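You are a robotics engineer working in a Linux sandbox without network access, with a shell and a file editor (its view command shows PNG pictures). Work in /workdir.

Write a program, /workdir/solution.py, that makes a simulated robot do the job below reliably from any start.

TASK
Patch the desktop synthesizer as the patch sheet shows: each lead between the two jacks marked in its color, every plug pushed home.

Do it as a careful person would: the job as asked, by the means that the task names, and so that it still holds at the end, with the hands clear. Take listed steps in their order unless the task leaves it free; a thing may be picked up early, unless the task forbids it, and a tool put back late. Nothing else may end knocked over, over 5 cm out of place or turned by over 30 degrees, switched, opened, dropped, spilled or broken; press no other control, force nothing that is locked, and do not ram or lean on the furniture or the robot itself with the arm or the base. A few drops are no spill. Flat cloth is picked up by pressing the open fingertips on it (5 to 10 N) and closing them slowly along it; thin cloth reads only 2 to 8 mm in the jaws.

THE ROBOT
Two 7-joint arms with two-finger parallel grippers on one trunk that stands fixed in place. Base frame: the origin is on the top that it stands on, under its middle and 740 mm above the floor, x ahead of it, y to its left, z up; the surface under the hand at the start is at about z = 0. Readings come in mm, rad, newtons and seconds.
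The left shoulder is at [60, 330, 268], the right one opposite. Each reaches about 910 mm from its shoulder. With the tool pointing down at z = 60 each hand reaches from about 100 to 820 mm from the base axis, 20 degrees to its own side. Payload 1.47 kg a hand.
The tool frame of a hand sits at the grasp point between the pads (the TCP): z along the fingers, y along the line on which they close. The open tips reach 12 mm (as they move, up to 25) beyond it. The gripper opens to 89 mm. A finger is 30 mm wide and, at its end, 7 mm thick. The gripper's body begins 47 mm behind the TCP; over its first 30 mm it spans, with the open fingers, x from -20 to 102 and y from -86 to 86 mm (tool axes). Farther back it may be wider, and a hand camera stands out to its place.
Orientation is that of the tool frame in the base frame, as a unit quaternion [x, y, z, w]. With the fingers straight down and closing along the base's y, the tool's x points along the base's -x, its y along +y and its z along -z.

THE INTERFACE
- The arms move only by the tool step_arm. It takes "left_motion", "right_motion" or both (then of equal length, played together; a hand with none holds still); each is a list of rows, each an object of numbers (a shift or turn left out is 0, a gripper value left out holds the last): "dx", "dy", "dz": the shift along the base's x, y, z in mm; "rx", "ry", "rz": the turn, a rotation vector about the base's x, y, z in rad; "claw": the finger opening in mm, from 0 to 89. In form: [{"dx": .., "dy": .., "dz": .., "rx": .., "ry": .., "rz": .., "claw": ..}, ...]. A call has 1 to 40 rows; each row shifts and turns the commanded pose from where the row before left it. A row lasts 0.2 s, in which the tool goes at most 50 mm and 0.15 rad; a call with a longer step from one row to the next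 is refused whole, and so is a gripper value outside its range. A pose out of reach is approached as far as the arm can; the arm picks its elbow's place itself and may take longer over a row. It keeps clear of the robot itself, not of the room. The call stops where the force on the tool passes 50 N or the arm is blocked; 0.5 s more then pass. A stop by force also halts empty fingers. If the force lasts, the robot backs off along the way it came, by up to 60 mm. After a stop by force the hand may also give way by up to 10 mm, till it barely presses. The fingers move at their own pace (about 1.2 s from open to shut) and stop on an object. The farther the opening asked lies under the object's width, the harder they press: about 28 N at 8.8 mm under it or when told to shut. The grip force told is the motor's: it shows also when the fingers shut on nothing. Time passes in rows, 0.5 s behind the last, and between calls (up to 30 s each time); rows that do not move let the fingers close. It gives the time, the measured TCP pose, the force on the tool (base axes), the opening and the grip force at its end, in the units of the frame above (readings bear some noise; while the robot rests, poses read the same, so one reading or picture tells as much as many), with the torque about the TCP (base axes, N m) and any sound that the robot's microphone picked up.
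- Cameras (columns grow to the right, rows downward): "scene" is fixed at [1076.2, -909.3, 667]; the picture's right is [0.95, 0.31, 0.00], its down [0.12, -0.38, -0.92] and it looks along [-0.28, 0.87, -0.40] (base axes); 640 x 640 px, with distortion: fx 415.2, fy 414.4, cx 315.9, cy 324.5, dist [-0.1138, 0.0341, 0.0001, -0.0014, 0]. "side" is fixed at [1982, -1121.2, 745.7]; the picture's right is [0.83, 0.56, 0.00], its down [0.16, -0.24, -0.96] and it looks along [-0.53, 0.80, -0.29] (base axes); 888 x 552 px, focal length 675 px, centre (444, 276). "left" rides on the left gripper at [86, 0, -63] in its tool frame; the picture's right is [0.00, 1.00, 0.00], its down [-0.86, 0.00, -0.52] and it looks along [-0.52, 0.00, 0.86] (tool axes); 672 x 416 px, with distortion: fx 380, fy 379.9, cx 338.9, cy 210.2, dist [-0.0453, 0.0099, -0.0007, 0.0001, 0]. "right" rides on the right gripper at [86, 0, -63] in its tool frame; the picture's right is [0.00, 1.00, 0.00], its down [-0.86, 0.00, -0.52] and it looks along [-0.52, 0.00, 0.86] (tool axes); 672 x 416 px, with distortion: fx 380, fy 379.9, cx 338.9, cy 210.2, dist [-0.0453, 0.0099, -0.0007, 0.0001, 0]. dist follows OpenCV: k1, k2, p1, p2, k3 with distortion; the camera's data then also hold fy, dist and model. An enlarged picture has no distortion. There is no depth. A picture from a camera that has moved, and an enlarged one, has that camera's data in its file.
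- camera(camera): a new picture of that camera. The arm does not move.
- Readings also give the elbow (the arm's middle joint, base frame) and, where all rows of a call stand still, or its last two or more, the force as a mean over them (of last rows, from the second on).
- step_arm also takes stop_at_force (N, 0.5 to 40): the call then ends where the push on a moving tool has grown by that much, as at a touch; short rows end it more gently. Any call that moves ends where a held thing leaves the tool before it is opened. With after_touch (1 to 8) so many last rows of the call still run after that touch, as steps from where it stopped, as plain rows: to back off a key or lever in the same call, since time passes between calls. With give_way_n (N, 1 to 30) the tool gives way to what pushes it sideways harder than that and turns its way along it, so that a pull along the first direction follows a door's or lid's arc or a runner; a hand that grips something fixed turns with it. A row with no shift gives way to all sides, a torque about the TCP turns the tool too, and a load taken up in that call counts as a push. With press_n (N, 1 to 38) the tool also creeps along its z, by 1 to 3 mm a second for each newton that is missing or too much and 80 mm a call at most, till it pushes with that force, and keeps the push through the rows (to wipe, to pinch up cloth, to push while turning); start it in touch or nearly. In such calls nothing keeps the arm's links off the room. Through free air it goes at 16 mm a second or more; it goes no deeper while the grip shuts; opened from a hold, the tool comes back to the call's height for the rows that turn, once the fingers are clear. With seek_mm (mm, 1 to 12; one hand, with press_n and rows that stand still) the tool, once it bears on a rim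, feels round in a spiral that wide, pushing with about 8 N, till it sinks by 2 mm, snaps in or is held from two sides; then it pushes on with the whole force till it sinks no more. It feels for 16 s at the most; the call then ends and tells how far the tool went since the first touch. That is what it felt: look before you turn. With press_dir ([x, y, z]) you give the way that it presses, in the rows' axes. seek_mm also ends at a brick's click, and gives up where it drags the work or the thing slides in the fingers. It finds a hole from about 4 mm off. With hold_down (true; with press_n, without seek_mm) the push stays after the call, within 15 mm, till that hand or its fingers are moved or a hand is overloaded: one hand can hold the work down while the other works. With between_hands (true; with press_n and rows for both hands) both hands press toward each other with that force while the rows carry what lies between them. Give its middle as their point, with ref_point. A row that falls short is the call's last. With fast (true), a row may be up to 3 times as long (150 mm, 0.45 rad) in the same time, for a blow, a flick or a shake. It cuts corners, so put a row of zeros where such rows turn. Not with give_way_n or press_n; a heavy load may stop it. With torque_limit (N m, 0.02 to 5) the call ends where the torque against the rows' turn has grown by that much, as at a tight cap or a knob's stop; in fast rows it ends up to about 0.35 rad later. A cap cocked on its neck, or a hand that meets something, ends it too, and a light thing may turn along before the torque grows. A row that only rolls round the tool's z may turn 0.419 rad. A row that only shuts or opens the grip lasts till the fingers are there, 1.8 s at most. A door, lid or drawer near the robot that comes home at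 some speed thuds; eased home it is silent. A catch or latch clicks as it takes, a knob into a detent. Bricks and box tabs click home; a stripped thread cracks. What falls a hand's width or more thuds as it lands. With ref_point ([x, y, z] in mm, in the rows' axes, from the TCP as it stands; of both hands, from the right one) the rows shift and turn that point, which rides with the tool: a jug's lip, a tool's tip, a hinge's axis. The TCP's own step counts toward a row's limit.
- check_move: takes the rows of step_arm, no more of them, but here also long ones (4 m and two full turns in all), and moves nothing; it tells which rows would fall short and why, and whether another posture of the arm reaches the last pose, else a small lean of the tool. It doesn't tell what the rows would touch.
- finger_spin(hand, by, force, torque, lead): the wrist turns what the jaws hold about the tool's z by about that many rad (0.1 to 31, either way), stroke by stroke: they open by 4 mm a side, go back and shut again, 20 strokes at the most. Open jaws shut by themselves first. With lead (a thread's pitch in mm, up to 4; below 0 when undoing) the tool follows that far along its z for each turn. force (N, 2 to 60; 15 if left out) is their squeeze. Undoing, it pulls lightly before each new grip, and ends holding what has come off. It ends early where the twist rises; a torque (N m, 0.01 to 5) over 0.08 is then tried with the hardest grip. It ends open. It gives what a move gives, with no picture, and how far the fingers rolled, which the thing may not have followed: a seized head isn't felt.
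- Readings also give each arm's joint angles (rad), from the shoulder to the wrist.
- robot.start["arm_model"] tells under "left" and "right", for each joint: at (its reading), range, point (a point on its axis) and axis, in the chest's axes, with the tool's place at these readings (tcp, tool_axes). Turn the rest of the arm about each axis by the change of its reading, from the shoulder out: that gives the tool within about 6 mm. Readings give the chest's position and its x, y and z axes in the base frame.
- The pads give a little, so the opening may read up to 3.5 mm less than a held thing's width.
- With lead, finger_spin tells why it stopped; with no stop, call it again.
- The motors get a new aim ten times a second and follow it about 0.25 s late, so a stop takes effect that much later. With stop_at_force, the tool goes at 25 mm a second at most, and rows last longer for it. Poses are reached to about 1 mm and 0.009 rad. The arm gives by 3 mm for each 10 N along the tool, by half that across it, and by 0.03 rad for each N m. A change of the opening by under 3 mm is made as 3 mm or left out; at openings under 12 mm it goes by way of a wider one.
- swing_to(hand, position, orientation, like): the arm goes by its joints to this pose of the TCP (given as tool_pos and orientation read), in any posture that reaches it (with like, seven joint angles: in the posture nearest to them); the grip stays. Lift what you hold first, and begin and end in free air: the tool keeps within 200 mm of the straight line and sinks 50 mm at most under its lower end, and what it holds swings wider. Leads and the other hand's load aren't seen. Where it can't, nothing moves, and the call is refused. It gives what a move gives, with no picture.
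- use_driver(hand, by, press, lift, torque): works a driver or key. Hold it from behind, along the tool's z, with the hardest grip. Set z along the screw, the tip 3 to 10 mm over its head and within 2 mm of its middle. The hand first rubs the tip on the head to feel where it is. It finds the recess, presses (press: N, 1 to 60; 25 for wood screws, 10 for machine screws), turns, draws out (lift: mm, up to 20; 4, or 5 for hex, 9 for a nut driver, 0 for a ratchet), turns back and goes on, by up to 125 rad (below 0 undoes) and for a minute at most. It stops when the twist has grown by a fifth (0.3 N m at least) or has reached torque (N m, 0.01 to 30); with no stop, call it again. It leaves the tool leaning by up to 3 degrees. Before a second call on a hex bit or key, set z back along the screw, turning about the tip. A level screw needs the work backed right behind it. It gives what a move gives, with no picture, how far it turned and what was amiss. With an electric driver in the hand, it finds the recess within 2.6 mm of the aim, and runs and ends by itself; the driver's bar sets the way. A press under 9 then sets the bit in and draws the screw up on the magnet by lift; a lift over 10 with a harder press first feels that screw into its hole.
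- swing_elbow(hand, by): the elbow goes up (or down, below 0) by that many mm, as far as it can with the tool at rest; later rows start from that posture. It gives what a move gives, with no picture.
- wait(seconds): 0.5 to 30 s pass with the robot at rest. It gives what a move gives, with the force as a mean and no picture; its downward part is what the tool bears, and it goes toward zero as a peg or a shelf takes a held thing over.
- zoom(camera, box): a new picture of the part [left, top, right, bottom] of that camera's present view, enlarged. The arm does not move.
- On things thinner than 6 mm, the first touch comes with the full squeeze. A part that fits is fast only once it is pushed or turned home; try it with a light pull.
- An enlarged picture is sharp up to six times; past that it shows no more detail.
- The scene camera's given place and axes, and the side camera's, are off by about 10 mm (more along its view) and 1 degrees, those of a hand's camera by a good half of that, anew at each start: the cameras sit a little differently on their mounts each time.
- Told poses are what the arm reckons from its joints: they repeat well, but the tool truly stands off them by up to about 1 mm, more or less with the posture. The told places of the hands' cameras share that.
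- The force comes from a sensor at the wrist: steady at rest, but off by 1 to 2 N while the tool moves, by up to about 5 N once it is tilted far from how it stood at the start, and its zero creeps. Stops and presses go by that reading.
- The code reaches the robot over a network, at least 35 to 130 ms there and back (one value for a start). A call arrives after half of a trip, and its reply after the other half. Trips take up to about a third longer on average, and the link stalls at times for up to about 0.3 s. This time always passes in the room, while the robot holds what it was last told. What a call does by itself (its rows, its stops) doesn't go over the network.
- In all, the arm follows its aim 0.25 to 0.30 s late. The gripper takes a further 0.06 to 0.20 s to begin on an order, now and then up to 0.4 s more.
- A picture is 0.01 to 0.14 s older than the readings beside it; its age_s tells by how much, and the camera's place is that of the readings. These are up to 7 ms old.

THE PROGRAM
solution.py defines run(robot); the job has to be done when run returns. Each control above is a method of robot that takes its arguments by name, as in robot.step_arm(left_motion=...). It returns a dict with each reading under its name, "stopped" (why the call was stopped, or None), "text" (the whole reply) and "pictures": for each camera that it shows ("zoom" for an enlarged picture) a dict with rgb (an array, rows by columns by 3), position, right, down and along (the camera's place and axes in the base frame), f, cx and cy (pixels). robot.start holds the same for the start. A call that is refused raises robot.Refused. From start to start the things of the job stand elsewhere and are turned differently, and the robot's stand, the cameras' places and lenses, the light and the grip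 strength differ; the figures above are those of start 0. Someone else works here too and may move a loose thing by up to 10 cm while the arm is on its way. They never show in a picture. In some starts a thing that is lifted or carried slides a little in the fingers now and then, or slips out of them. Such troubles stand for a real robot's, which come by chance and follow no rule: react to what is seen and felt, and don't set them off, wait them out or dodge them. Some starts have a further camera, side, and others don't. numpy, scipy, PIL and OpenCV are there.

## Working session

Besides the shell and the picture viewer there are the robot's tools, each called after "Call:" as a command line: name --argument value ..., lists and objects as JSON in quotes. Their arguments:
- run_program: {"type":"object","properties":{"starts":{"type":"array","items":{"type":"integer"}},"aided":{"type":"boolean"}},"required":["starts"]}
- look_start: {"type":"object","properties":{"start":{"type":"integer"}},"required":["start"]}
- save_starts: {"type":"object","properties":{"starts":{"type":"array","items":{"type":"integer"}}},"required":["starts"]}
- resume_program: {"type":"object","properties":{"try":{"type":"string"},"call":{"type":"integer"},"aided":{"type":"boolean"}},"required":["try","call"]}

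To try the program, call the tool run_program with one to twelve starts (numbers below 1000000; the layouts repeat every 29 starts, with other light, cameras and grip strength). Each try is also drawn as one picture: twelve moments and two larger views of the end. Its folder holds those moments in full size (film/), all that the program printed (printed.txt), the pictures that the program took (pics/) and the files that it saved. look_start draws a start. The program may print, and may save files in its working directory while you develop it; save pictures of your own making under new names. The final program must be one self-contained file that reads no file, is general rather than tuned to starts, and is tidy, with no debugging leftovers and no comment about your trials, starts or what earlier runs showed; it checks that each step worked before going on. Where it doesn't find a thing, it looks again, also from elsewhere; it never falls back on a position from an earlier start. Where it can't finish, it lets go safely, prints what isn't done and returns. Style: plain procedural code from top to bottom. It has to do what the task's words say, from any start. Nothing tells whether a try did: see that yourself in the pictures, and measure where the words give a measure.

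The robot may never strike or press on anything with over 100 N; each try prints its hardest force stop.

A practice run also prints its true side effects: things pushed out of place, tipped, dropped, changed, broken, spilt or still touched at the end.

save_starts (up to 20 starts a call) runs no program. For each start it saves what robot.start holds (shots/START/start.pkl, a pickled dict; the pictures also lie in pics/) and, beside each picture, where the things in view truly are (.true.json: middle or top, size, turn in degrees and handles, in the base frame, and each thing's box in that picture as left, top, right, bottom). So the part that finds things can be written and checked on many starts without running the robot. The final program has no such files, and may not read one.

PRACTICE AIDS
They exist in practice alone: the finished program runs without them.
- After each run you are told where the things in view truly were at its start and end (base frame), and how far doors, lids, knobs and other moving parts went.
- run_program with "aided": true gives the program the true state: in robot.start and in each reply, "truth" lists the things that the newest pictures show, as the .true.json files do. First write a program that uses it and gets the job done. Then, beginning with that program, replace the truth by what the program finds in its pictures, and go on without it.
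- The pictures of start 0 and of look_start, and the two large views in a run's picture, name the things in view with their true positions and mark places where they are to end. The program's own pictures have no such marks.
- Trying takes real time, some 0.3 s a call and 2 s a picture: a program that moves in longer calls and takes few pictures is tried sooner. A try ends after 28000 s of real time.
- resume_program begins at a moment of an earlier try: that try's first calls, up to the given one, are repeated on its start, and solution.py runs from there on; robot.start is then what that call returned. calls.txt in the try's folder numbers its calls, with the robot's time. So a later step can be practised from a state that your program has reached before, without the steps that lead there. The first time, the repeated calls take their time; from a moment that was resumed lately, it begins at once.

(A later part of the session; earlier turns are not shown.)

```bash
cd /workdir; cat runs/020_start0/log.txt | grep -v -E 'found|^  '| cut -c1-170 | head -150
```

```text
 108.1   calibrated 14 [406.2 113.1  50. ] [-5.3  1.1 12.   4.9 -6.8 -6.9] [-3.9 -4.3  3.7  1.3 -0.7 -9.1] own 0.49
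 185.2   plan red left j1 2.45 edge92 wall(-200,-80) yaw 120 H 330 rest [ -62. -194.  -41.] -33
 204.4   seen 0.96 [-288.1   56.8  -35.3] yaw 90 dip -1 off 2 err [-0.8 -0.3  1.2] 1 deg
 204.4   then left j1 2.46 edge91 wall(-200,-80) yaw 120 H 330 rest [ -62. -194.  -41.] -33
 215.1   picked T tilt 90 [19.3 -0.5 19.3] z14 at [-287.9   44.8  -41.5] F [-0.2 -0.1  0.2] w 11.20 27.20
 228.8   start T tilt 60 [19.2 -0.3 20.2] z50 at [-199.6 -127.     5.8] F [-1.8 -1.  -0.4] w 11.20 28.20
 233.8   turned True T tilt 56 [17.3 -1.1 26.4] z53 at [-197.8 -113.     6.9] F [-0.6 -0.2  0.1] w 11.20 27.70
 236.2   held [31.4  0.1 41.2] tilt 47.67 contrast 1.23
 237.3   start T tilt 64 [17.1 -0.9 26.3] z49 at [-199.9 -125.2    0.4] F [-0.3  0.  -0.2] w 11.20 28.20
 239.6   turned False T tilt 52 [14.9 -0.2 28.8] z55 at [-198.8 -109.8    9.1] F [13.5 -1.8  3.5] w 11.20 28.30
 241.9   held [23.3  0.6 47.9] tilt 29.46 contrast 3.73
 243.2   start T tilt 53 [15.7 -0.8 29. ] z46 at [-201.1 -122.8   -0.1] F [-0.3  0.1  0.2] w 11.20 28.00
 245.5   turned False T tilt 20 [ 8.6 -0.4 33.2] z44 at [-199.9  -94.6    2.3] F [ 2.7 -0.4 -0.1] w 11.20 28.20
 248.1   held [17.6 -0.1 49. ] tilt 19.42 contrast 2.78
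 253.8   aim slid -0.60 hole offset [-2.   0.5  0. ] 1
 256.6   touch -3.28 [ 0.  -0.5  0.6]
 261.4   entered 4.20 [1.9 1.1 3. ]
 261.4   in T tilt 1 [ 8.  -0.9 33.6] z66 at [-197.   -59.3   26.8] F [0.4 1.  3.1] w 11.20 27.80
 265.5   press 8.0 [-0.1  1.4  8. ] True
 271.0   == red 1 real 414 cpu 31
 271.0   plan red right j2 1.82 edge73 wall(-75,-80) yaw 60 H 115 
 293.2   seen 0.91 [-100.7 -159.5  -39.2] yaw 29 dip 24 off 52 err [-2.2 -1.3  0.7] 6 deg
 293.2   then right j2 1.46 edge65 wall(-75,-80) yaw 60 H 115 
 303.5   picked T tilt 72 [19.3 -0.2 23.5] z8 at [-110.5 -165.3  -43.5] F [ 0.3  0.  -0.2] w 11.60 28.30
 310.2   start T tilt 66 [19.4  1.3 23.4] z50 at [ -75.4 -124.5    0.2] F [ 0.2  0.1 -0.4] w 11.60 27.50
 312.7   turned True T tilt 52 [16.9  1.  27.2] z56 at [ -76.5 -113.7    8.9] F [ 0.4  0.2 -1. ] w 11.20 28.00
 315.5   held [31.7  0.2 39.1] tilt 50.84 contrast 2.96
 316.7   start T tilt 55 [17.1  0.7 26.7] z50 at [ -75.8 -125.1    1.7] F [ 1.1  0.1 -0.2] w 11.20 28.40
 319.0   turned False T tilt 41 [14.7  1.1 28. ] z54 at [ -75.6 -108.6    7.4] F [13.1  0.8  2.6] w 11.20 27.20
 321.2   held [13.5 -0.4 52.2] tilt 11.05 contrast 2.62
 327.6   aim slid 0.00 hole offset [ 0.4 -0.9  0. ] 1
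 331.7   touch 5.49 [-0.1 -0.4  1. ]
 336.2   entered -0.19 [-0.1 -0.4  0.8]
 353.4   sought 2.40 [-3.  -2.   9.3]
 355.9   held [28.8 -0.5 40.9] tilt 44.90 contrast 3.41
 355.9 The red lead: the pin did not find the jack
 355.9   == fail_red 1 real 582 cpu 33
 382.4   plan red right j2 1.40 edge58 wall(-75,-80) yaw 60 H 115 
 392.3   seen 0.97 [ -68.9 -132.5  -40.1] yaw 16 dip 17 off 1 err [-1.9 -0.6 -0.2] 0 deg
 392.3   then right j2 1.40 edge72 wall(-75,-80) yaw 60 H 115 
 400.0   picked T tilt 71 [19.7 -0.5 21.7] z8 at [ -80.  -135.7  -45.3] F [ 0.6 -0.1  0.1] w 11.60 27.50
 406.7   start T tilt 60 [20.   1.4 21.8] z51 at [ -75.1 -126.1    1.9] F [ 0.3 -0.4 -0.6] w 11.60 28.20
 409.8   turned False T tilt 44 [17.2  1.4 25.1] z59 at [ -77.7 -111.1    9.6] F [15.3 -2.1  3.8] w 11.20 27.50
 412.0   held [20.8 -0.1 46.8] tilt 26.37 contrast 3.48
 413.4   start T tilt 47 [16.7  0.7 25.7] z49 at [ -72.4 -120.5   -0.6] F [ 0.5 -0.3 -0.2] w 11.20 27.60
 415.7   turned False T tilt 26 [14.3  1.4 26.5] z55 at [ -76.8 -104.1    6.8] F [12.3  0.   1.6] w 11.20 27.90
 417.9   held [16.   0.4 48.8] tilt 16.77 contrast 2.30
 424.3   aim slid 0.50 hole offset [ 0.3 -0.5 -0. ] 1
 427.7   touch 2.18 [-0.8 -0.4  0.7]
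 432.3   entered -0.10 [-0.2 -0.3  0.4]
 432.3   STOP stopped in row 2 (right hand): it sank and bears again, or is held from two sides; the commanded pose is now the measured one
 448.4   sought 5.10 [-0.4  0.3  0.6]
 448.4   in T tilt 9 [15.   0.3 25.7] z65 at [-154.6   -4.1   20.5] F [0.2 0.7 0.1] w 11.20 27.80
 459.0   press 0.0 [-2.5 -1.8 31.6] False
 460.7   stuck T tilt 9 [14.1  0.1 25.9] z65 at [-155.1   -3.3   20.5] F [7.9 7.7 4.3] w 11.20 28.70
 465.2   regrip T tilt 3 [ 6.7  0.3 18.7] z66 at [-149.4    3.7   11.8] F [ 6.3 11.8 -0.4] w 11.60 28.00
 479.9   press 7.6 [ 1.9  0.4 41.8] False
 486.9   regrip T tilt 1 [ 7.3  1.  21.2] z59 at [-150.9    3.3    7.4] F [ 7.8 12.3 -0.4] w 11.60 27.00
 490.3   press 1.5 [-1.3  0.4 15.3] True
 496.5   == red 2 real 955 cpu 37
 496.5   plan orange right j4 3.32 edge85 wall(-100,-80) yaw 20 H 330 rest [-196. -244.  -41.] -122
 511.2   seen 0.95 [-350.8 -236.8  -36.2] yaw -89 dip -1 off 1 err [-0.3 -0.9  0.3] 1 deg
 511.2   then right j4 3.30 edge91 wall(-100,-80) yaw 20 H 330 rest [-196. -244.  -41.] -122
 519.5   picked T tilt 90 [18.9 -1.  18.8] z14 at [-351.  -224.7  -42.2] F [1.  0.2 0.2] w 11.20 28.10
 537.4   start T tilt 59 [19.6  1.  19.2] z51 at [ -99.5 -127.     6.2] F [ 0.2 -0.2 -1. ] w 11.20 27.80
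 543.1   turned False T tilt 86 [18.9 -0.4 20.9] z56 at [-99.8 -97.2   1.9] F [ 1.2 -0.2 -0.5] w 11.20 28.20
 545.5   held [32.3 -0.1 30.7] tilt 65.15 contrast 1.73
 546.9   start T tilt 81 [19.   0.4 19.9] z55 at [-100.  -125.7    1.6] F [ 0.8  0.  -0.4] w 11.20 27.90
 549.2   turned False T tilt 86 [19.2  1.1 20. ] z57 at [-99.2 -98.5   1.9] F [ 1.4  0.3 -0.3] w 11.20 27.70
 551.6   held [32.4 -0.3 30.9] tilt 64.89 contrast 1.62
 552.8   start T tilt 81 [19.2  0.9 20.2] z56 at [-100.5 -125.8    2.9] F [ 0.9  0.2 -0.3] w 11.20 27.80
 555.1   turned False T tilt 86 [18.7  0.9 20.7] z56 at [-99.1 -98.    1.6] F [ 1.4  0.1 -0.5] w 11.20 27.70
 557.6   held [31.8 -0.3 31.4] tilt 63.35 contrast 1.67
 558.8   start T tilt 83 [18.6  0.5 20.3] z56 at [-100.1 -125.2    2.3] F [ 1.1 -0.3 -0.4] w 11.20 27.60
 560.9   turned False T tilt 85 [19.7  0.1 20.6] z56 at [-99.3 -99.1   1.7] F [ 1.5  0.1 -0.4] w 11.20 28.00
 563.3   held [32.3 -0.  30.6] tilt 65.39 contrast 1.55
 563.3 The orange lead: the plug did not stand up in the fingers
 563.3   == fail_orange 2 real 1109 cpu 43
 569.2   SOUND ['heard: thud']
 570.4   SOUND ['heard: thud']
 596.7   synth moved [-7.5 -1.4 -0. ] 5 15
 734.5 enough
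```

```bash
cd /workdir; cat src/a_head.py src/b_arm.py src/c_move.py
```

```text
"""Patch the desktop synthesizer as its patch sheet shows.

Lengths are in mm.  The synthesizer's frame has u along the modules and v toward its back.
"""
from types import SimpleNamespace

import cv2
import numpy as np
from scipy.optimize import least_squares, linear_sum_assignment
from scipy.spatial.transform import Rotation

HANDS = ("left", "right")
UP = np.array([0.0, 0.0, 1.0])

# The synthesizer: eight modules side by side, with their jacks as (name, u, v).
MODULES = [("CLOCK", "HALF", None, "OUT"), ("STEPS", "CLOCK", "GATE", "PITCH"),
           ("VOICE", "PITCH", "PULSE", "RAMP"), ("SHAPER", "GATE", None, "OUT"),
           ("FILTER", "IN", "SWEEP", "OUT"), ("AMP", "IN", "LEVEL", "OUT"),
           ("WOBBLE", "RATE", None, "OUT"), ("DELAY", "IN", None, "OUT")]
MODULE_RGB = np.array([(215, 210, 205), (30, 30, 32), (205, 170, 100), (215, 210, 205),
                       (135, 30, 30), (30, 30, 32), (30, 110, 120), (160, 180, 200)], float)
JACK_SLOTS = [(module, row) for module in range(8) for row in range(3) if MODULES[module][row + 1]]
JACK_NAMES = [MODULES[module][0] + " " + MODULES[module][row + 1] for module, row in JACK_SLOTS]
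JACKS = np.array([(-200 + 54 * module + 22 * (row == 1), 8 - 32 * row, 0) for module, row in JACK_SLOTS], float)
SYNTH_HALF = np.array([225.0, 80.0])
PANEL_HEIGHT = 50.0

# The sheet on its easel, and where on its face the panel is drawn.
SHEET_HALF_WIDTH, SHEET_DEPTH, SHEET_HEIGHT = 210.0, 156.0, 265.0
SHEET_LEAN = np.radians(60)
DRAWING_SCALE, DRAWING_MIDDLE = 0.921, 211.0

# The colours of dots and leads, as shares of the paper's white.
COLOURS = dict(red=(0.75, 0.13, 0.07), orange=(0.95, 0.49, 0.06), yellow=(0.98, 0.87, 0.07),
               green=(0.18, 0.70, 0.24), blue=(0.14, 0.38, 0.90), purple=(0.48, 0.20, 0.72),
               pink=(0.95, 0.49, 0.72), white=(1.0, 1.0, 1.0))
UNMARKED = (0.13, 0.12, 0.10)
BACKGROUNDS = [(0.79, 0.67, 0.50), (0.79, 0.62, 0.38), (0.28, 0.28, 0.29), (0.1, 0.1, 0.1)]  # wood, its shade, felt, black

# A lead: a cable between two plugs.  A plug's point is where it is gripped, its axis points to its tip.
CABLE_LENGTH = 250.0
BARREL_RADIUS, PIN_LENGTH, POINT_TO_TIP, POINT_TO_CABLE = 5.5, 14.0, 27.0, 22.0
LOOSE_END_REACH, LOOSE_END_DIP = 195.0, np.radians(17)  # how the other plug lies when one is seated

# Points of the tool, and a held plug's tilt from the fingers' way: when it meets a wall, and when it has stood up.
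FINGERTIPS = np.array([0.0, 0.0, 25.0])
EDGE_PINCH, CORNER_PINCH, PINCH_TO_TIP = np.array([7.0, 0.0, 19.0]), np.array([-11.0, 0.0, 22.0]), 32.0
WALL_TILT, UPRIGHT_TILT = np.radians(60), np.radians(20)
JACK_YAWS = np.radians(np.arange(0, 360, 20))
GRIP_COST = (0.0, 0.0)
HOPELESS = 8.0

# An arm as capsules (link, from, to, radius), for the right arm upright, from its shoulder.
ARM_CAPSULES = [
    (0, (0, 0, -268), (0, 0, -240), 62), (0, (0, 0, -215), (0, 0, -110), 52), (1, (0, 0, -75), (0, 0, -35), 50),
    (1, (0, -18, 0), (0, 70, 0), 52), (2, (0, 72, 35), (0, 72, 100), 54), (2, (0, 35, 107), (0, -10, 115), 52),
    (3, (0, 0, 155), (0, 0, 200), 48), (3, (17, 0, 231), (35, 0, 262), 48), (3, (52, 25, 293), (52, -70, 293), 48),
    (4, (33, -78, 318), (-25, -78, 395), 46), (4, (-25, -39, 402), (-25, 0, 410), 46),
    (5, (-25, 0, 445), (-25, 0, 510), 45), (5, (-25, -35, 540), (-25, -70, 590), 38),
    (6, (-25, -65, 635), (-25, 35, 635), 42), (6, (-63, 0, 635), (-101, 0, 615), 42),
    (6, (-101, 0, 650), (-101, 0, 730), 44)]
# A nearly shut gripper with its camera, as spheres (x, y, z, radius) in the tool frame.
FINGER_SPHERES = [(x, y, z, 7.5) for x in (-7.5, 7.5) for y in (-11, 11) for z in (16, 3, -10)]
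GRIPPER_SPHERES = [(0, -18, -28, 17), (0, 18, -28, 17), (0, -22, -64, 26), (0, 22, -64, 26), (0, -18, -95, 32),
                   (0, 18, -95, 32), (0, 0, -130, 44), (-44, 0, -98, 26), (89, 0, -79, 22), (60, 0, -102, 13)]
MAST_SPHERES = [(0, 0, 30, 48)] + [(-105 * k / 22, 0, 35 * k, 26) for k in range(2, 22)] + [(-105, 0, 770, 65)]
LINK_MARGIN, GRIPPER_MARGIN = 14.0, 4.0
CLUTTER_HEIGHT = 98.0
ARCH_HEIGHT, HOVER_HEIGHT = 190.0, 215.0
PARKED = np.array([0.8, -0.1, -1.7, 1.7, 0.1, 1.44, 0.0])  # high up and out to the arm's own side

SEARCH_PLACES = [(-300, -70), (300, -70), (0, -170), (0, 0), (-300, -280), (300, -280), (-450, 60), (450, 60)]  # u, v
READY_OPENING = 24.0

S = SimpleNamespace()  # what the program knows so far


class Setback(Exception):
    """A step did not work."""


# ---------------------------------------------------------------- geometry

def unit(v):
    return v / (np.linalg.norm(v, axis=-1, keepdims=True) + 1e-12)


def turn(vector):
    return Rotation.from_rotvec(vector).as_matrix()


def heading(yaw):
    return np.stack([np.cos(yaw), np.sin(yaw), np.zeros_like(yaw, float)], -1)


def yaw_of(v):
    return np.arctan2(v[..., 1], v[..., 0])


def wrap(angle):
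    return (angle + np.pi) % (2 * np.pi) - np.pi


def frame(origin, yaw):
    return SimpleNamespace(origin=np.array(origin, float), yaw=yaw, axes=turn(UP * yaw))


def to_base(f, points):
    return np.asarray(points, float) @ f.axes.T + f.origin


def to_frame(f, points):
    return (np.asarray(points, float) - f.origin) @ f.axes


def tool_axes(yaw, lean):
    """Fingers down, camera toward yaw; a positive lean points the fingers toward the camera's side."""
    return turn(UP * yaw) @ turn([0, -lean, 0]) @ np.diag([1.0, -1.0, -1.0])


def between(start, end, step=20.0, step_angle=0.08):
    """Poses (position, axes) in even steps from start (left out) to end."""
    shift = end[0] - start[0]
    spin = Rotation.from_matrix(end[1] @ start[1].T).as_rotvec()
    n = int(max(1, np.ceil(np.linalg.norm(shift) / step), np.ceil(np.linalg.norm(spin) / step_angle)))
    return [(start[0] + shift * k / n, turn(spin * k / n) @ start[1]) for k in range(1, n + 1)]


def shifted(pose, shift):
    return pose[0] + shift, pose[1]


# ---------------------------------------------------------------- arm model

def make_arm(start, hand):
    """The arm's joint axes and its covering spheres, for all joints at zero."""
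    model = start["arm_model"][hand]
    chest_axes, chest = np.array(start["chest axes"], float), np.array(start["chest position"], float)
    arm = SimpleNamespace(hand=hand, limits=np.array(model["range"]),
                          points=np.array(model["point"]) @ chest_axes + chest,
                          axes=unit(np.array(model["axis"]) @ chest_axes))
    turns, shifts = link_frames(arm, -np.array(model["at"]))
    turns, shifts = turns[0], shifts[0]
    arm.points = np.einsum("kij,kj->ki", turns[:7], arm.points) + shifts[:7]
    arm.axes = np.einsum("kij,kj->ki", turns[:7], arm.axes)
    arm.tcp = turns[7] @ (np.array(model["tcp"]) @ chest_axes + chest) + shifts[7]
    arm.tool = Rotation.from_matrix(turns[7] @ (np.array(model["tool_axes"]) @ chest_axes).T).as_matrix()
    mirror = np.array([1, 1 if hand == "right" else -1, 1])
    spheres = []
    for link, a, b, radius in ARM_CAPSULES:
        count = int(np.ceil(np.linalg.norm(np.subtract(b, a)) / 40)) + 1
        margin = LINK_MARGIN if link > 2 else GRIPPER_MARGIN
        spheres += [(link, *(arm.points[0] + mirror * p), radius, margin) for p in np.linspace(a, b, count)]
    for group, margin in ((GRIPPER_SPHERES, GRIPPER_MARGIN), (FINGER_SPHERES, 0)):
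        spheres += [(7, *(arm.tcp + arm.tool @ s[:3]), s[3], margin) for s in group]
    spheres = np.array(spheres)
    arm.link, arm.centres = spheres[:, 0].astype(int), spheres[:, 1:4]
    arm.radius, arm.padded = spheres[:, 4], spheres[:, 4] + spheres[:, 5]
    arm.moving = (arm.link > 1) | (np.linalg.norm((arm.centres - arm.points[0])[:, :2], axis=1) > 30)
    return arm


def link_frames(arm, q):
    """Turns and shifts of the base and the seven links, for each row of joint angles."""
    q = np.atleast_2d(q)
    cross = np.cross(np.eye(3), arm.axes[:, None])
    joint = (np.eye(3) + np.sin(q)[..., None, None] * cross + (1 - np.cos(q))[..., None, None] * (cross @ cross))
    turns, shifts = np.empty((len(q), 8, 3, 3)), np.zeros((len(q), 8, 3))
    turns[:, 0] = np.eye(3)
    for k in range(7):
        turns[:, k + 1] = turns[:, k] @ joint[:, k]
        shifts[:, k + 1] = shifts[:, k] + (turns[:, k] - turns[:, k + 1]) @ arm.points[k]
    return turns, shifts


def tool_pose(arm, q):
    turns, shifts = link_frames(arm, q)
    return turns[0, 7] @ arm.tcp + shifts[0, 7], turns[0, 7] @ arm.tool


def solve_joints(arm, q, pose, rounds):
    """Least joint motion from each row of q to the pose; also tells which rows got there."""
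    q = np.array(np.atleast_2d(q), float)
    for left in range(rounds, -1, -1):
        turns, shifts = link_frames(arm, q)
        tcp = turns[:, 7] @ arm.tcp + shifts[:, 7]
        spin = Rotation.from_matrix(pose[1] @ (turns[:, 7] @ arm.tool).transpose(0, 2, 1)).as_rotvec()
        error = np.c_[(pose[0] - tcp) / 300, spin]
        if left == 0 or np.abs(error).max() < 1e-3:
            return q, np.abs(error).max(1) < 4e-3
        axes = np.einsum("nkij,kj->nki", turns[:, :7], arm.axes)
        points = np.einsum("nkij,kj->nki", turns[:, :7], arm.points) + shifts[:, :7]
        jacobian = np.concatenate([np.cross(axes, tcp[:, None] - points) / 300, axes], 2)
        gram = jacobian.transpose(0, 2, 1) @ jacobian + 1e-4 * np.eye(6)
        step = (jacobian @ np.linalg.solve(gram, error[..., None]))[..., 0]
        step *= np.minimum(1, 0.35 / (np.abs(step).max(1, keepdims=True) + 1e-9))
        q = np.clip(q + step, arm.limits[:, 0], arm.limits[:, 1])


def sphere_centres(arm, q):
    turns, shifts = link_frames(arm, q)
    return np.einsum("nkij,kj->nki", turns[:, arm.link], arm.centres) + shifts[:, arm.link]


def pair_distances(a, b):
    squares = (a ** 2).sum(-1)[..., :, None] + (b ** 2).sum(-1)[..., None, :] - 2 * a @ np.swapaxes(b, -1, -2)
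    return np.sqrt(np.maximum(squares, 0))


def box_distance(points, low, high):
    outside = np.maximum(np.array(low) - points, points - np.array(high))
    return np.linalg.norm(np.maximum(outside, 0), axis=-1) + np.minimum(outside.max(-1), 0)


def sheet_distance(points):
    p = to_frame(S.sheet, points)
    face = p[..., 2] * np.cos(SHEET_LEAN) - p[..., 1] * np.sin(SHEET_LEAN)
    return np.maximum(face, box_distance(p, (-SHEET_HALF_WIDTH, -4, -50),
                                         (SHEET_HALF_WIDTH, SHEET_DEPTH, SHEET_HEIGHT))) - 6


def room_at(points):
    """Distance from points to the nearest thing that stands on the table."""
    posts = np.array(MAST_SPHERES, float)
    room = (pair_distances(points, posts[:, :3]) - posts[:, 3]).min(-1)
    if S.synth is not None:
        p = to_frame(S.synth, points)
        room = np.minimum(room, box_distance(p, (*-SYNTH_HALF, -99), (*SYNTH_HALF, 0)))
        room = np.minimum(room, box_distance(p, (-216, 26, -99), (216, 54, 17)))  # the knobs
        for jack in S.seated:
            room = np.minimum(room, box_distance(p, JACKS[jack], JACKS[jack] + 32 * UP) - 6.5)
    return room if S.sheet is None else np.minimum(room, sheet_distance(points))


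def clearance(arm, q, other=None, floor=0.0):
    """Room left round the arm in each posture, with the other arm as it stands or in the posture given."""
    centres = sphere_centres(arm, q)[:, arm.moving]
    link, radius = arm.link[arm.moving], arm.radius[arm.moving]
    lowest = np.select([link == 7, link > 2], [floor, max(floor, CLUTTER_HEIGHT)], 0)
    room = np.minimum(centres[..., 2] - lowest, room_at(centres))
    other_arm = S.arms[other_hand(arm.hand)]
    others = sphere_centres(other_arm, joints(other_arm.hand) if other is None else other)[0]
    room = np.minimum(room, (pair_distances(centres, others) - other_arm.radius - 10).min(-1))
    far = link >= 5
    column = pair_distances(centres[:, far], arm.centres[~arm.moving]) - arm.radius[~arm.moving]
    room[:, far] = np.minimum(room[:, far], column.min(-1) - 8)
    for outer, inner in ((far, link <= 2), (link == 7, (link == 3) | (link == 4))):
        own = pair_distances(centres[:, outer], centres[:, inner]) - radius[inner]
        room[:, outer] = np.minimum(room[:, outer], own.min(-1) - 8)
    return (room - arm.padded[arm.moving]).min(1)


def limit_margin(arm, q):
    return np.minimum(q - arm.limits[:, 0], arm.limits[:, 1] - q).min(-1)


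def first_guesses(arm, positions, count):
    """Postures to start solving from: count different ones for each run of positions."""
    seeds = np.random.default_rng(0).uniform([-1.3, -0.6, -1.3, 0.9, -0.8, 0.5, 0], [1.3, 1.0, 1.3, 2.7, 0.8, 2.0, 0], (count, 7))
    seeds[:, 6] = np.linspace(-2.6, 2.6, count)
    seeds = np.tile(seeds, (len(positions) // count, 1))
    seeds[:, 0] += yaw_of(positions - arm.points[0]) * np.sign(arm.axes[0, 2])
    return seeds


def postures(arm, pose, other=None, floor=0.0, count=48):
    """Clear, elbow-up postures that reach the pose, the roomiest first."""
    q, reached = solve_joints(arm, first_guesses(arm, np.tile(pose[0], (count, 1)), count), pose, 30)
    q = q[reached & (limit_margin(arm, q) > 0.12) & (q[:, 5] > 0.2)]
    if len(q):
        q = q[clearance(arm, q, other, floor) > 0]
    return q[np.argsort(awkwardness(arm, q))] if len(q) else q


def awkwardness(arm, q):
    """Grows as the elbow hangs, the shoulder turns to the front, or a joint nears a limit or a singular pose."""
    turns, shifts = link_frames(arm, q)
    elbow = turns[:, 3] @ arm.points[3] + shifts[:, 3]
    return (np.maximum(0, 0.7 - limit_margin(arm, q)) * 2 + (560 - elbow[:, 2]) / 300
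            + np.maximum(0, 0.6 - np.abs(q[:, 5])) * 2 + 0.1 * q[:, 4] ** 2 + 0.03 * q[:, 2] ** 2
            + np.maximum(0, 0.3 - q[:, 0]) * 0.5)


# ---------------------------------------------------------------- moving

def other_hand(hand):
    return HANDS[hand == "left"]


def joints(hand):
    return np.array(S.reading[hand + "_joint angles"], float)


def pose_now(hand):
    return (np.array(S.reading[hand + "_tool_pos"], float),
            Rotation.from_quat(S.reading[hand + "_orientation"]).as_matrix())


def force_now(hand):
    return np.array(S.reading[hand + "_wrist_force"], float)


def command(name, **arguments):
    S.reading = getattr(S.robot, name)(**arguments)
    return S.reading


def step_rows(hand, rows, **options):
    """Play rows; tells why they were stopped, or None."""
    for first in range(0, len(rows), 40):
        if command("step_arm", **{hand + "_motion": rows[first:first + 40]}, **options)["stopped"]:
            return S.reading["stopped"]
    return None


def set_grip(hand, opening):
    step_rows(hand, [{"claw": float(opening)}])


def glide(hand, poses, step=25.0, **options):
    """Move the tool along straight lines through the poses; tells why it was stopped, or None."""
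    path = [pose_now(hand)]
    for pose in poses:
        path += between(path[-1], pose, step, min(0.12, step / 150))
    rows = []
    for a, b in zip(path, path[1:]):
        values = np.r_[b[0] - a[0], Rotation.from_matrix(b[1] @ a[1].T).as_rotvec()]
        rows.append(dict(zip(("dx", "dy", "dz", "rx", "ry", "rz"), values.tolist())))
    return step_rows(hand, rows, **options)


def find_route(arm, start, goal, floor, seed):
    """Joint postures from start to goal with clear straight moves between them (two random trees)."""
    ends = clearance(arm, [start, goal], floor=floor)
    least = min(0.0, ends.min() - 3)

    def clear(a, b):
        count = int(np.abs(b - a).max() / 0.04) + 2
        return clearance(arm, np.linspace(a, b, count), floor=floor).min() >= least

    if clear(start, goal):
        return [goal]
    random = np.random.default_rng(seed)
    low = np.maximum(np.minimum(start, goal) - 1.0, arm.limits[:, 0] + 0.1)
    high = np.minimum(np.maximum(start, goal) + 1.0, arm.limits[:, 1] - 0.1)
    trees = [[[start]], [[goal]]]
    for attempt in range(500):
        grown, met = trees[attempt % 2], trees[1 - attempt % 2]
        aim = random.uniform(low, high)
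        branch = min(grown, key=lambda b: np.linalg.norm(b[-1] - aim))
        node = branch[-1] + (aim - branch[-1]) * min(1, 0.7 / np.linalg.norm(aim - branch[-1]))
        if not clear(branch[-1], node):
            continue
        grown.append(branch + [node])
        facing = min(met, key=lambda b: np.linalg.norm(b[-1] - node))
        if clear(node, facing[-1]):
            route = (grown[-1] + facing[::-1])[::1 - 2 * (attempt % 2)]
            short, at = [], 0
            while at < len(route) - 1:
                at = next(k for k in range(len(route) - 1, at, -1) if k == at + 1 or clear(route[at], route[k]))
                short.append(route[at])
            return short
    return None


def swing(hand, goal, halvings=2):
    """One straight move of the joints, in pieces short enough for swing_to."""
    arm, start = S.arms[hand], joints(hand)
    pieces = int(np.ceil((np.abs(goal - start) / [0.35, 0.28, 0.4, 0.35, 0.5, 0.4, 0.7]).max()))
    for q in np.linspace(start, goal, pieces + 1)[1:]:
        position, axes = tool_pose(arm, q)
        try:
            command("swing_to", hand=hand, position=position.tolist(),
                    orientation=Rotation.from_matrix(axes).as_quat().tolist(), like=q.tolist())
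        except S.robot.Refused as refusal:
            note("refused", refusal, joints(hand), q)
            if halvings == 0:
                glide(hand, [(position, axes)])
            else:
                swing(hand, (joints(hand) + q) / 2, halvings - 1)
                swing(hand, q, halvings - 1)
        if S.reading["stopped"]:
            raise Setback("a swing was stopped: " + S.reading["stopped"])


def travel(hand, goal, floor=None):
    """Take the empty hand through free air to a posture."""
    for seed in range(3):
        route = find_route(S.arms[hand], joints(hand), goal, floor or S.free_height, seed)
        if route is None:
            continue
        try:
            for q in route:
                swing(hand, q)
            if np.abs(joints(hand) - goal).max() < 0.35:
                return
        except Setback as setback:
            print("Trying another way:", setback)
    raise Setback("no free way for the %s arm" % hand)


def travel_to_pose(hand, pose, floor=None):
    """Take the empty hand to a pose in a comfortable posture near its present one; tells whether there is one."""
    arm = S.arms[hand]
    options = postures(arm, pose, floor=floor or S.free_height)
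    if len(options):
        cost = awkwardness(arm, options) + 0.25 * np.linalg.norm(options - joints(hand), axis=1)
        travel(hand, options[cost.argmin()], floor)
    return len(options) > 0


def park(hand):
    if np.abs(joints(hand) - PARKED).max() > 0.35:
        travel(hand, PARKED)
```

```bash
cd /workdir; cat src/i_plan.py
```

```text
# ---------------------------------------------------------------- planning a plug's way
#
# A plug is picked up lying and is stood up in the fingers by pushing its pin against a wall of the synthesizer.
# Only then does the gripper fit between the seated plugs.  A station is (place of the fingertips, yaw, lean).

def station_pose(station):
    axes = tool_axes(*station[1:])
    return station[0] - axes @ FINGERTIPS, axes


def holding(point, place, yaw, lean):
    """The station that has this point of the tool at that place."""
    return place + tool_axes(yaw, lean) @ (FINGERTIPS - point), yaw, lean


def station_now(hand):
    position, axes = pose_now(hand)
    yaw = yaw_of(axes[:, 1]) + np.pi / 2
    return position + axes @ FINGERTIPS, yaw, np.arcsin(axes[:, 2] @ heading(yaw))


def raised(station, height):
    return np.r_[station[0][:2], height], station[1], station[2]


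def foot_of(hand):
    return S.arms[hand].points[0] * [1, 1, 0]


def wrist_turn(hand, station):
    return wrap(station[1] - yaw_of(station[0] - foot_of(hand)))


def way_through(hand, stations):
    """Stations in short steps; the way goes round the arm's foot and keeps the wrist off its stop."""
    foot, way = foot_of(hand), []
    for a, b in zip(stations, stations[1:]):
        turns = wrist_turn(hand, a), wrist_turn(hand, b)
        radii = [min(260, np.linalg.norm((s[0] - foot)[:2])) for s in (a, b)]
        steps = int(np.ceil(max(np.linalg.norm(b[0] - a[0]) / 40, abs(turns[1] - turns[0]) / 0.25,
                                abs(b[2] - a[2]) / 0.15, 1)))
        for share in np.arange(1, steps + 1) / steps:
            out = a[0] + (b[0] - a[0]) * share - foot
            out[:2] *= max(1, np.interp(share, (0, 1), radii) / np.linalg.norm(out[:2]))
            way.append((foot + out, yaw_of(out) + np.interp(share, (0, 1), turns), a[2] + (b[2] - a[2]) * share))
    return way


def strain_at(hand, stations, count=12):
    """The least awkwardness with which the arm takes each station; infinite where it cannot."""
    arm = S.arms[hand]
    positions, axes = (np.repeat(part, count, 0) for part in zip(*map(station_pose, stations)))
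    q, good = solve_joints(arm, first_guesses(arm, positions, count), (positions, axes), 22)
    strain = np.full(len(q), np.inf)
    for rows in np.array_split(np.flatnonzero(good & (limit_margin(arm, q) > 0.14)), len(q) // 400 + 1):
        if len(rows):
            strain[rows] = np.where(clearance(arm, q[rows], PARKED) > 0, awkwardness(arm, q[rows]), np.inf)
    return strain.reshape(-1, count).min(1)


def follow(hand, tracks, stations):
    """Let the arm follow stations from each (first posture, present posture, worst awkwardness) that can."""
    first, q, worst = tracks
    arm = S.arms[hand]
    for station in stations:
        if len(q):
            q, reached = solve_joints(arm, q, station_pose(station), 5)
            good = reached & (limit_margin(arm, q) > 0.14) & (clearance(arm, q, PARKED) > 0)
            first, q, worst = first[good], q[good], np.maximum(worst, awkwardness(arm, q))[good]
    return first, q, worst


def first_tracks(hand, pick, standing):
    """Postures over the plug, unlike each other, followed down to it; or only the present one."""
    over = raised(pick, HOVER_HEIGHT)
    if standing:
        q = joints(hand)[None]
        return follow(hand, (q, q, np.zeros(1)), way_through(hand, [station_now(hand), over, pick]))
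    starts = []
    for q in postures(S.arms[hand], station_pose(over), PARKED, ARCH_HEIGHT, 72):
        if all(np.abs(q - other).max() > 0.25 for other in starts):
            starts.append(q)
    starts = np.array(starts[:14]).reshape(-1, 7)
    return follow(hand, (starts, starts, np.zeros(len(starts))), way_through(hand, [over, pick]))


def dip_of(plug):
    return np.arcsin(-plug.axis[2])


def grips_on(plug):
    """The pads take only a short piece of the barrel, so that it can turn: with their front edge or rear corner."""
    place, dip, grips = plug.point - (PINCH_TO_TIP - POINT_TO_TIP) * plug.axis, dip_of(plug), []
    for pinch, lean in ((EDGE_PINCH, min(0, np.pi / 2 - UPRIGHT_TILT - dip)), (CORNER_PINCH, np.pi / 2 - WALL_TILT - dip)):
        if pinch is EDGE_PINCH or 0 < lean < 0.7:
            grips.append(SimpleNamespace(pinch=pinch, tilt=np.pi / 2 - dip - lean,
                                         pick=holding(pinch, place, yaw_of(plug.axis), lean)))
    return grips


def wall_spots():
    """Places on the top edge of the front and of the ends, each with the yaw that faces the wall."""
    spots = [(u, -SYNTH_HALF[1], np.pi / 2) for u in range(-200, 201, 25)]
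    spots += [(end * SYNTH_HALF[0], v, np.pi * (end > 0)) for end in (-1, 1) for v in (-55, -25, 5)]
    return [(to_base(S.synth, [u, v, 0]), S.synth.yaw + yaw) for u, v, yaw in spots]


def pivot_stations(spot, pinch, tilt):
    """Before the push against the wall, on its way, at its end, and clear of the wall again."""
    (place, yaw), first_lean = spot, min(0, WALL_TILT - tilt)
    return [holding(pinch, place - gap * heading(yaw) + height * UP, yaw, lean)
            for gap, height, lean in ((38, 7, first_lean), (26, 7, first_lean), (11.5, 8, 0), (32, 16, 0))]


def jack_station(jack, yaw, height, tip, tilt=UPRIGHT_TILT):
    """The plug upright, with its tip so high over the jack."""
    return holding(tip, to_base(S.synth, JACKS[jack] + UP * height), yaw, -tilt)


def upright_tip(pinch):
    return pinch + PINCH_TO_TIP * held_axis(UPRIGHT_TILT)


def seated_jack(colour):
    return next((jack for jack in S.patch[colour] if jack in S.seated), None)


def arch_points():
    """Points along the cables that rise from the seated plugs."""
    points, angle = [np.array([[0, 0, -999.0]])], np.linspace(0, np.pi, 13)[:, None]
    for colour in set(S.seated.values()):
        ends = JACKS[[jack for jack in S.seated if S.seated[jack] == colour]]
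        height = 0.45 * np.sqrt(max(CABLE_LENGTH ** 2 - (np.ptp(ends, axis=0) ** 2).sum(), 0)) if len(ends) == 2 else 30
        points.append(ends[0] + (ends[-1] - ends[0]) * (1 - np.cos(angle)) / 2 + UP * (35 + height * np.sin(angle)))
    return to_base(S.synth, np.concatenate(points))


def brushing(station, arches):
    """How much the gripper would push into the cables; the camera, which can hook them, counts most."""
    position, axes = station_pose(station)
    spheres = np.array(FINGER_SPHERES + GRIPPER_SPHERES, float)
    depth = spheres[:, 3] + 15 - pair_distances(spheres[:, :3] @ axes.T + position, arches).min(1)
    return np.maximum(depth, 0) @ np.where(spheres[:, 0] > 50, 4, 1) / 150


def hidden(station, jack, arches):
    """How near the seated plugs and their cables come to the camera's line of sight to the jack."""
    position, axes = station_pose(station)
    sight = np.linspace(position + axes @ CAMERA_IN_TOOL, to_base(S.synth, JACKS[jack]), 20)
    things = np.concatenate([arches] + [to_base(S.synth, JACKS[[j]] + [[0, 0, 8], [0, 0, 22]]) for j in S.seated])
    return max(0, 18 - pair_distances(sight, things).min()) / 6


def winding(hand, stations, other_end):
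    """The cable leaves the fingers away from the camera: the cost of its going round them, station by station."""
    cost, before = 0, None
    for station in stations:
        wrist, toward = wrist_turn(hand, station), yaw_of(other_end - station[0])
        yaw = yaw_of(station[0] - foot_of(hand)) + wrist
        if before is None:
            angle = wrap(yaw + np.pi - toward)
        else:
            angle = angle + yaw - before[0] - wrap(toward - before[1])
            cost = cost + 0.1 * np.abs(yaw - before[0]) + np.where(np.abs(wrist) > 3.05, np.inf, 0)
        cost = cost + np.interp(np.abs(angle), (0, 1.9, 2.6, 3.3, 6.5), (0, 0.25, 1, 3.5, 7))
        before = yaw, toward
    return cost


def remembered(key, work):
    """Work a thing out only once for each state of the panel."""
    key = key, frozenset(S.seated), tuple(np.round(S.synth.origin / 15))
    if key not in S.memory:
        S.memory[key] = work()
    return S.memory[key]


def seating_costs(hand, grip, jack, other_end, tethered):
    """What speaks against each wall spot (rows) and each yaw at the jack (columns), with the lead's other end there."""
    spots, tip, tilt = wall_spots(), upright_tip(grip.pinch), round(grip.tilt / 0.1) * 0.1

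    def at_the_walls():
        stations = [station for spot in spots for station in pivot_stations(spot, grip.pinch, tilt)[1:3]]
        arches = arch_points()
        return (strain_at(hand, stations).reshape(-1, 2).max(1)[:, None],
                np.reshape([brushing(station, arches) for station in stations], (-1, 2)).sum(1)[:, None])

    def at_the_jack():
        stations, arches = [jack_station(jack, yaw, -PIN_LENGTH, tip) for yaw in S.synth.yaw + JACK_YAWS], arch_points()
        return strain_at(hand, stations), np.array([brushing(s, arches) + hidden(s, jack, arches) for s in stations])

    walls = remembered((hand, grip.pinch[0], "walls", tilt), at_the_walls)
    lasts = remembered((hand, grip.pinch[0], "jack", jack), at_the_jack)
    places, yaws = (np.array(part)[:, None] for part in zip(*spots))
    places, hole = places - 38 * heading(yaws), to_base(S.synth, JACKS[jack])
    span, (shortest, longest) = np.linalg.norm((places - other_end)[..., :2], axis=-1), (70, 155) if tethered else (150, 230)
    cost = np.maximum(0, np.maximum(shortest - span, span - longest)) / 35 + np.where(span > longest + 30, np.inf, 0)
    cost = cost + np.linalg.norm(places - hole, axis=-1) / 400
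    cost = cost + winding(hand, [grip.pick] * tethered + [(places, yaws), (hole, S.synth.yaw + JACK_YAWS)], other_end)
    return cost + walls[1] + lasts[1], np.maximum(walls[0], lasts[0])


def feet_distance(points):
    return pair_distances(np.atleast_2d(points)[:, :2], np.array([(0, 0)] + [foot_of(h)[:2] for h in HANDS])).min()


def on_table(place):
    return cv2.pointPolygonTest(S.table, place[:2], True) > -10


def crowding(points, colour):
    """Grows as the points near the other leads that lie about."""
    others = [np.linspace(p[0].point, p[-1].point, 20) for c, p in S.lying.items() if c != colour and p]
    nearest = min([pair_distances(np.atleast_2d(points), line).min() for line in others], default=70)
    return max(0, 70 - nearest) / 30


def lying_plug(place, yaw):
    return SimpleNamespace(point=place, axis=np.cos(LOOSE_END_DIP) * heading(yaw) - np.sin(LOOSE_END_DIP) * UP, score=0)


def resting_places(jack, colour):
    """Where the loose end may lie, on the table or the panel, while its other plug sits in the jack: (cost, place)."""
    hole, arches, places = to_base(S.synth, JACKS[jack]), arch_points(), []
    others = arches[np.linalg.norm((arches - hole)[:, :2], axis=1) > 5, :2]
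    spots = [JACKS[jack] + LOOSE_END_REACH * heading(angle) for angle in np.radians(np.arange(0, 360, 15))]
    spots = [spot - PANEL_HEIGHT * UP for spot in spots if spot[1] < SYNTH_HALF[1]]
    spots += [np.array([JACKS[jack, 0] + way * LOOSE_END_REACH, -26, 0]) for way in (-1, 1)]
    for spot in spots:
        place, cost = to_base(S.synth, spot + 9 * UP), 0.0
        if spot[2] == 0:
            shades = MODULE_RGB[np.clip((spot[0] + [196, 216, 236]) // 54, 0, 7).astype(int)]
            free, cost = abs(spot[0]) < 185, 0.4 + 0.8 * np.mean(unit(shades) @ unit(np.array(COLOURS[colour])) > 0.97)
            cost += 2 * (colour == "white")
        else:
            free = room_at(place[None])[0] > 40 and feet_distance(place) > 120 and on_table(place)
        gaps = pair_distances(np.linspace(hole, place, 8)[3:, :2], others).min(1, initial=999)
        if free and gaps[-1] > 70:
            places.append((cost + crowding(place, colour) + max(0, 30 - gaps.min()) / 20, place))
    return places


def sequel_costs(colour, jack, ends):
    """With the jack taken, what it would cost to seat each loose end (place, yaw), however it comes to lie about there."""
    seated, S.seated = S.seated, {**S.seated, jack: colour}
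    second, anchor = next(j for j in S.patch[colour] if j != jack), to_base(S.synth, JACKS[jack])
    plugs = [lying_plug(place + turn(UP * yaw)[:, :2] @ shift, yaw + twist) for place, yaw in ends
             for shift, twist in (((0, 0), 0), ((18, 18), 0.4), ((-10, -22), -0.4))]
    grips = [grip for plug in plugs for grip in grips_on(plug)]
    costs = np.full(len(grips), HOPELESS)
    for hand in HANDS:
        for k, strain in enumerate(strain_at(hand, [grip.pick for grip in grips], 8)):
            if strain < np.inf:
                cost, later = seating_costs(hand, grips[k], second, anchor, True)
                costs[k] = min(costs[k], (cost + np.maximum(strain, later)).min())
    S.seated = seated
    return costs.reshape(len(ends), 3, -1).min(2).mean(1)


def laid_yaw(place, spot, jack):
    """A lead's far plug points away from where its cable was drawn."""
    drawn, radial = yaw_of(place - spot[0] + 38 * heading(spot[1])), yaw_of(place - to_base(S.synth, JACKS[jack]))
    return drawn + 0.25 * wrap(radial - drawn)


def first_plug_places(colour, jack):
    """For each resting place of the far plug: (the place, its cost for each wall spot)."""
    places, spots = resting_places(jack, colour), wall_spots()
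    keys = [[(k, round(laid_yaw(place, spot, jack) / 0.35)) if np.linalg.norm(place - spot[0]) < 290 else None
             for spot in spots] for k, (_, place) in enumerate(places)]
    wanted = sorted({key for row in keys for key in row} - {None})
    if not wanted:
        return []
    sequels = dict(zip(wanted, sequel_costs(colour, jack, [(places[k][1], 0.35 * step) for k, step in wanted])))
    return [(place, np.array([cost + sequels.get(key, np.inf) for key in row])[:, None])
            for (cost, place), row in zip(places, keys)]


def carry_stations(pick, pivot, resting_place, height):
    """From the pick to over the pivot; a lead that hangs free is laid down on the way."""
    lifted, last = raised(pick, pick[0][2] + 30), raised(pivot, 85)
    if resting_place is None:
        height = max(115, pick[0][2] + 55 + 80 * (brushing(pick, arch_points()) > 0.2))
        return [pick, lifted, raised(pick, height), raised((*pivot[:2], 0), height), last]
    high = raised((pick[0] - 60 * heading(pick[1]), pick[1], 0), height)
    over = resting_place + 65 * heading(pivot[1])
    lowering = [(over + share * (pivot[0] - over) * [1, 1, 0] + rise * UP, pivot[1], 0)
                for share, rise in ((0, 285), (0.3, 235), (0.75, 135))]
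    return [pick, lifted, high, raised(lowering[0], height), *lowering, last]


def transfer_stations(pivot_end, over_jack, arches):
    """From the pivot to just over the jack, high enough to pass the cables on the way."""
    near = pair_distances(arches[:, :2], np.linspace(pivot_end[0], over_jack[0], 10)[:, :2]).min(1) < 35
    height = np.clip(arches[near, 2].max(initial=0) + 35, 135, 225)
    return [pivot_end, raised(pivot_end, height), raised(over_jack, height), over_jack]


def hanging_clear(way, arches, flip=0.0):
    """Whether a lead that hangs from the fingers passes everything on the level part of the way."""
    top = max(s[0][2] for s in way)
    points = np.array([s[0] - reach * heading(s[1] + flip) - UP * drop for s in way if s[0][2] > top - 1
                       for reach, drop in ((65, 60), (70, 130), (70, 200), (70, 255))])
    feet = pair_distances(points[:, :2], np.array([foot_of(hand)[:2] for hand in HANDS]))
    return min(room_at(points).min() - 25, feet.min() - 90, pair_distances(points, arches).min() - 45) > 0


def plan_carry(hand, tracks, pick, pivot, resting_place, arches):
    """The tracks that get through the pivot and the way there; None for the way where there is none."""
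    for height in (330, 390, 470):
        way = way_through(hand, carry_stations(pick, pivot[0], resting_place, height))
        if resting_place is None or hanging_clear(way, arches):
            tracks = follow(hand, tracks, way + way_through(hand, way[-1:] + pivot))
            return tracks, way if len(tracks[0]) else None
    return tracks, None


def seating_choices(colour, plugs, standing):
    """Every way to seat one of the plugs, as (hoped cost, cost without strain, taking, jack, far end, wall spot, yaw)."""
    anchor, choices = seated_jack(colour), []
    if anchor is None:
        ends = [(jack, *end) for jack in S.patch[colour]
                for end in remembered(("first", jack), lambda jack=jack: first_plug_places(colour, jack))]
    else:
        ends = [(jack, to_base(S.synth, JACKS[anchor]), 0) for jack in S.patch[colour] if jack != anchor]
    for hand in [standing] if standing else HANDS:
        switch = 0.3 * (np.abs(joints(other_hand(hand)) - PARKED).max() > 0.35)
        for plug, grip in ((plug, grip) for plug in plugs for grip in grips_on(plug)):
            taking = SimpleNamespace(hand=hand, plug=plug, grip=grip, tracks=first_tracks(hand, grip.pick, standing),
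                                     carries={})
            for jack, end, end_cost in ends if len(taking.tracks[0]) else []:
                cost, strain = seating_costs(hand, grip, jack, end, anchor is not None)
                cost = cost + end_cost + switch + GRIP_COST[int(grip.pinch is EDGE_PINCH)]
                hope = cost + np.maximum(strain, taking.tracks[2].min())
                choices += [(hope[at], cost[at], taking, jack, end, *at) for at in zip(*np.nonzero(hope < np.inf))]
    return sorted(choices, key=lambda choice: choice[0])


def plan_plug(colour, plugs, standing=None):
    """The best plan found to seat one of these plugs, or None; a standing hand starts from its present posture."""
    arches, spots, best, effort = arch_points(), wall_spots(), None, 0
    for hope, cost, taking, jack, end, spot, last in seating_choices(colour, plugs, standing):
        if effort > 400 or best and (hope > best.cost - 0.1 or effort > 60):
            break
        hand, grip, yaw = taking.hand, taking.grip, S.synth.yaw + JACK_YAWS[last]
        pivot, resting_place = pivot_stations(spots[spot], grip.pinch, grip.tilt), end if seated_jack(colour) is None else None
        if (spot, *end) not in taking.carries:
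            taking.carries[(spot, *end)] = plan_carry(hand, taking.tracks, grip.pick, pivot, resting_place, arches)
            effort += 1
        tracks, carry = taking.carries[(spot, *end)]
        if carry is not None:
            over, home = (jack_station(jack, yaw, height, upright_tip(grip.pinch)) for height in (9, -PIN_LENGTH))
            stations = transfer_stations(pivot[-1], over, arches) + [home, raised(home, HOVER_HEIGHT)]
            first, _, worst = follow(hand, tracks, way_through(hand, stations))
            effort += 0.5
            if len(first) and (best is None or cost + worst.min() < best.cost):
                laid = [] if resting_place is None else [lying_plug(end, laid_yaw(end, spots[spot], jack))]
                best = SimpleNamespace(cost=cost + worst.min(), hand=hand, posture=first[worst.argmin()], carry=carry,
                                       plug=taking.plug, pick=grip.pick, grip=grip, spot=spots[spot], jack=jack,
                                       yaw=yaw, laid=laid)
    return best


def laying_places(colour):
    """Where to put a lead down for a better pick: (cost, held plug's place, its yaw, the far plug's place or None)."""
    jack = seated_jack(colour)
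    if jack is not None:
        places = resting_places(jack, colour)
        ends = [(place, yaw_of(place - to_base(S.synth, JACKS[jack]))) for _, place in places]
        sequels = remembered(("second", jack), lambda: sequel_costs(colour, jack, ends)) if ends else []
        return [(cost + sequel, *end, None) for (cost, _), end, sequel in zip(places, ends, sequels)]
    lines = [np.linspace(far, far + (CABLE_LENGTH + 2 * POINT_TO_CABLE) * heading(S.synth.yaw + angle), 12)
             for u in range(-180, 181, 60) for v in (-135, -170, -205) for angle in np.radians([0, 20, -20, 180, 160, 200])
             for far in [to_base(S.synth, [u, v, BARREL_RADIUS - PANEL_HEIGHT])]]
    lines = [line for line in lines if room_at(line).min() > 25 and feet_distance(line) > 90 and on_table(line[-1])]
    if not lines:
        return []
    picks = [grips_on(lying_plug(line[0], yaw_of(line[0] - line[-1])))[0].pick for line in lines]
    strains = np.min([strain_at(hand, picks) for hand in HANDS], 0)
    return [(strain + 0.3 * crowding(line, colour), line[-1], yaw_of(line[-1] - line[0]), line[0])
            for strain, line in zip(strains, lines) if strain < np.inf]


def plan_move(colour, plugs, standing=None):
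    """A plan to take a plug in any grip and lay its lead down where it can be picked up properly, or None."""
    arches, places, choices, best = arch_points(), laying_places(colour), [], None
    for hand in [standing] if standing else HANDS:
        for plug in plugs:
            for flip, lean in ((flip, lean) for flip in (0, np.pi) for lean in (0, 0.4, -0.4)):
                pick = holding(np.array([-22 * lean, 0, 19 + 6 * abs(lean)]), plug.point, yaw_of(plug.axis) + flip, lean)
                tracks = first_tracks(hand, pick, standing)
                if len(tracks[0]):
                    choices += [(place[0] + abs(lean), hand, plug, pick, flip, tracks, place[1:]) for place in places]
    for cost, hand, plug, pick, flip, tracks, (place, yaw, far) in sorted(choices, key=lambda c: c[0] + c[5][2].min())[:150]:
        if best and cost + tracks[2].min() > best.cost - 0.1:
            break
        down = place + UP * (3 + POINT_TO_TIP * abs(plug.axis[2])), yaw + flip, pick[2]
        for height in (330, 390, 470) if far is not None else (max(115, pick[0][2] + 60),):
            stations = [pick, raised(pick, height), raised(down, height), down]
            if far is not None:
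                stations[2:3] = [(far + reach * heading(yaw) + z * UP, *down[1:])
                                 for reach, z in ((65, height), (65, 285), (180, 170), (262, 75))]
            way = way_through(hand, stations)
            if far is None or hanging_clear(way, arches, flip):
                first, _, worst = follow(hand, tracks, way + way_through(hand, [down, raised(down, HOVER_HEIGHT)]))
                if len(first) and (best is None or cost + worst.min() < best.cost):
                    laid = [lying_plug(place, yaw)] + ([] if far is None else [lying_plug(far, yaw + np.pi)])
                    best = SimpleNamespace(cost=cost + worst.min(), hand=hand, posture=first[worst.argmin()],
                                           carry=way, plug=plug, pick=pick, jack=None, laid=laid)
                break
    return best
```

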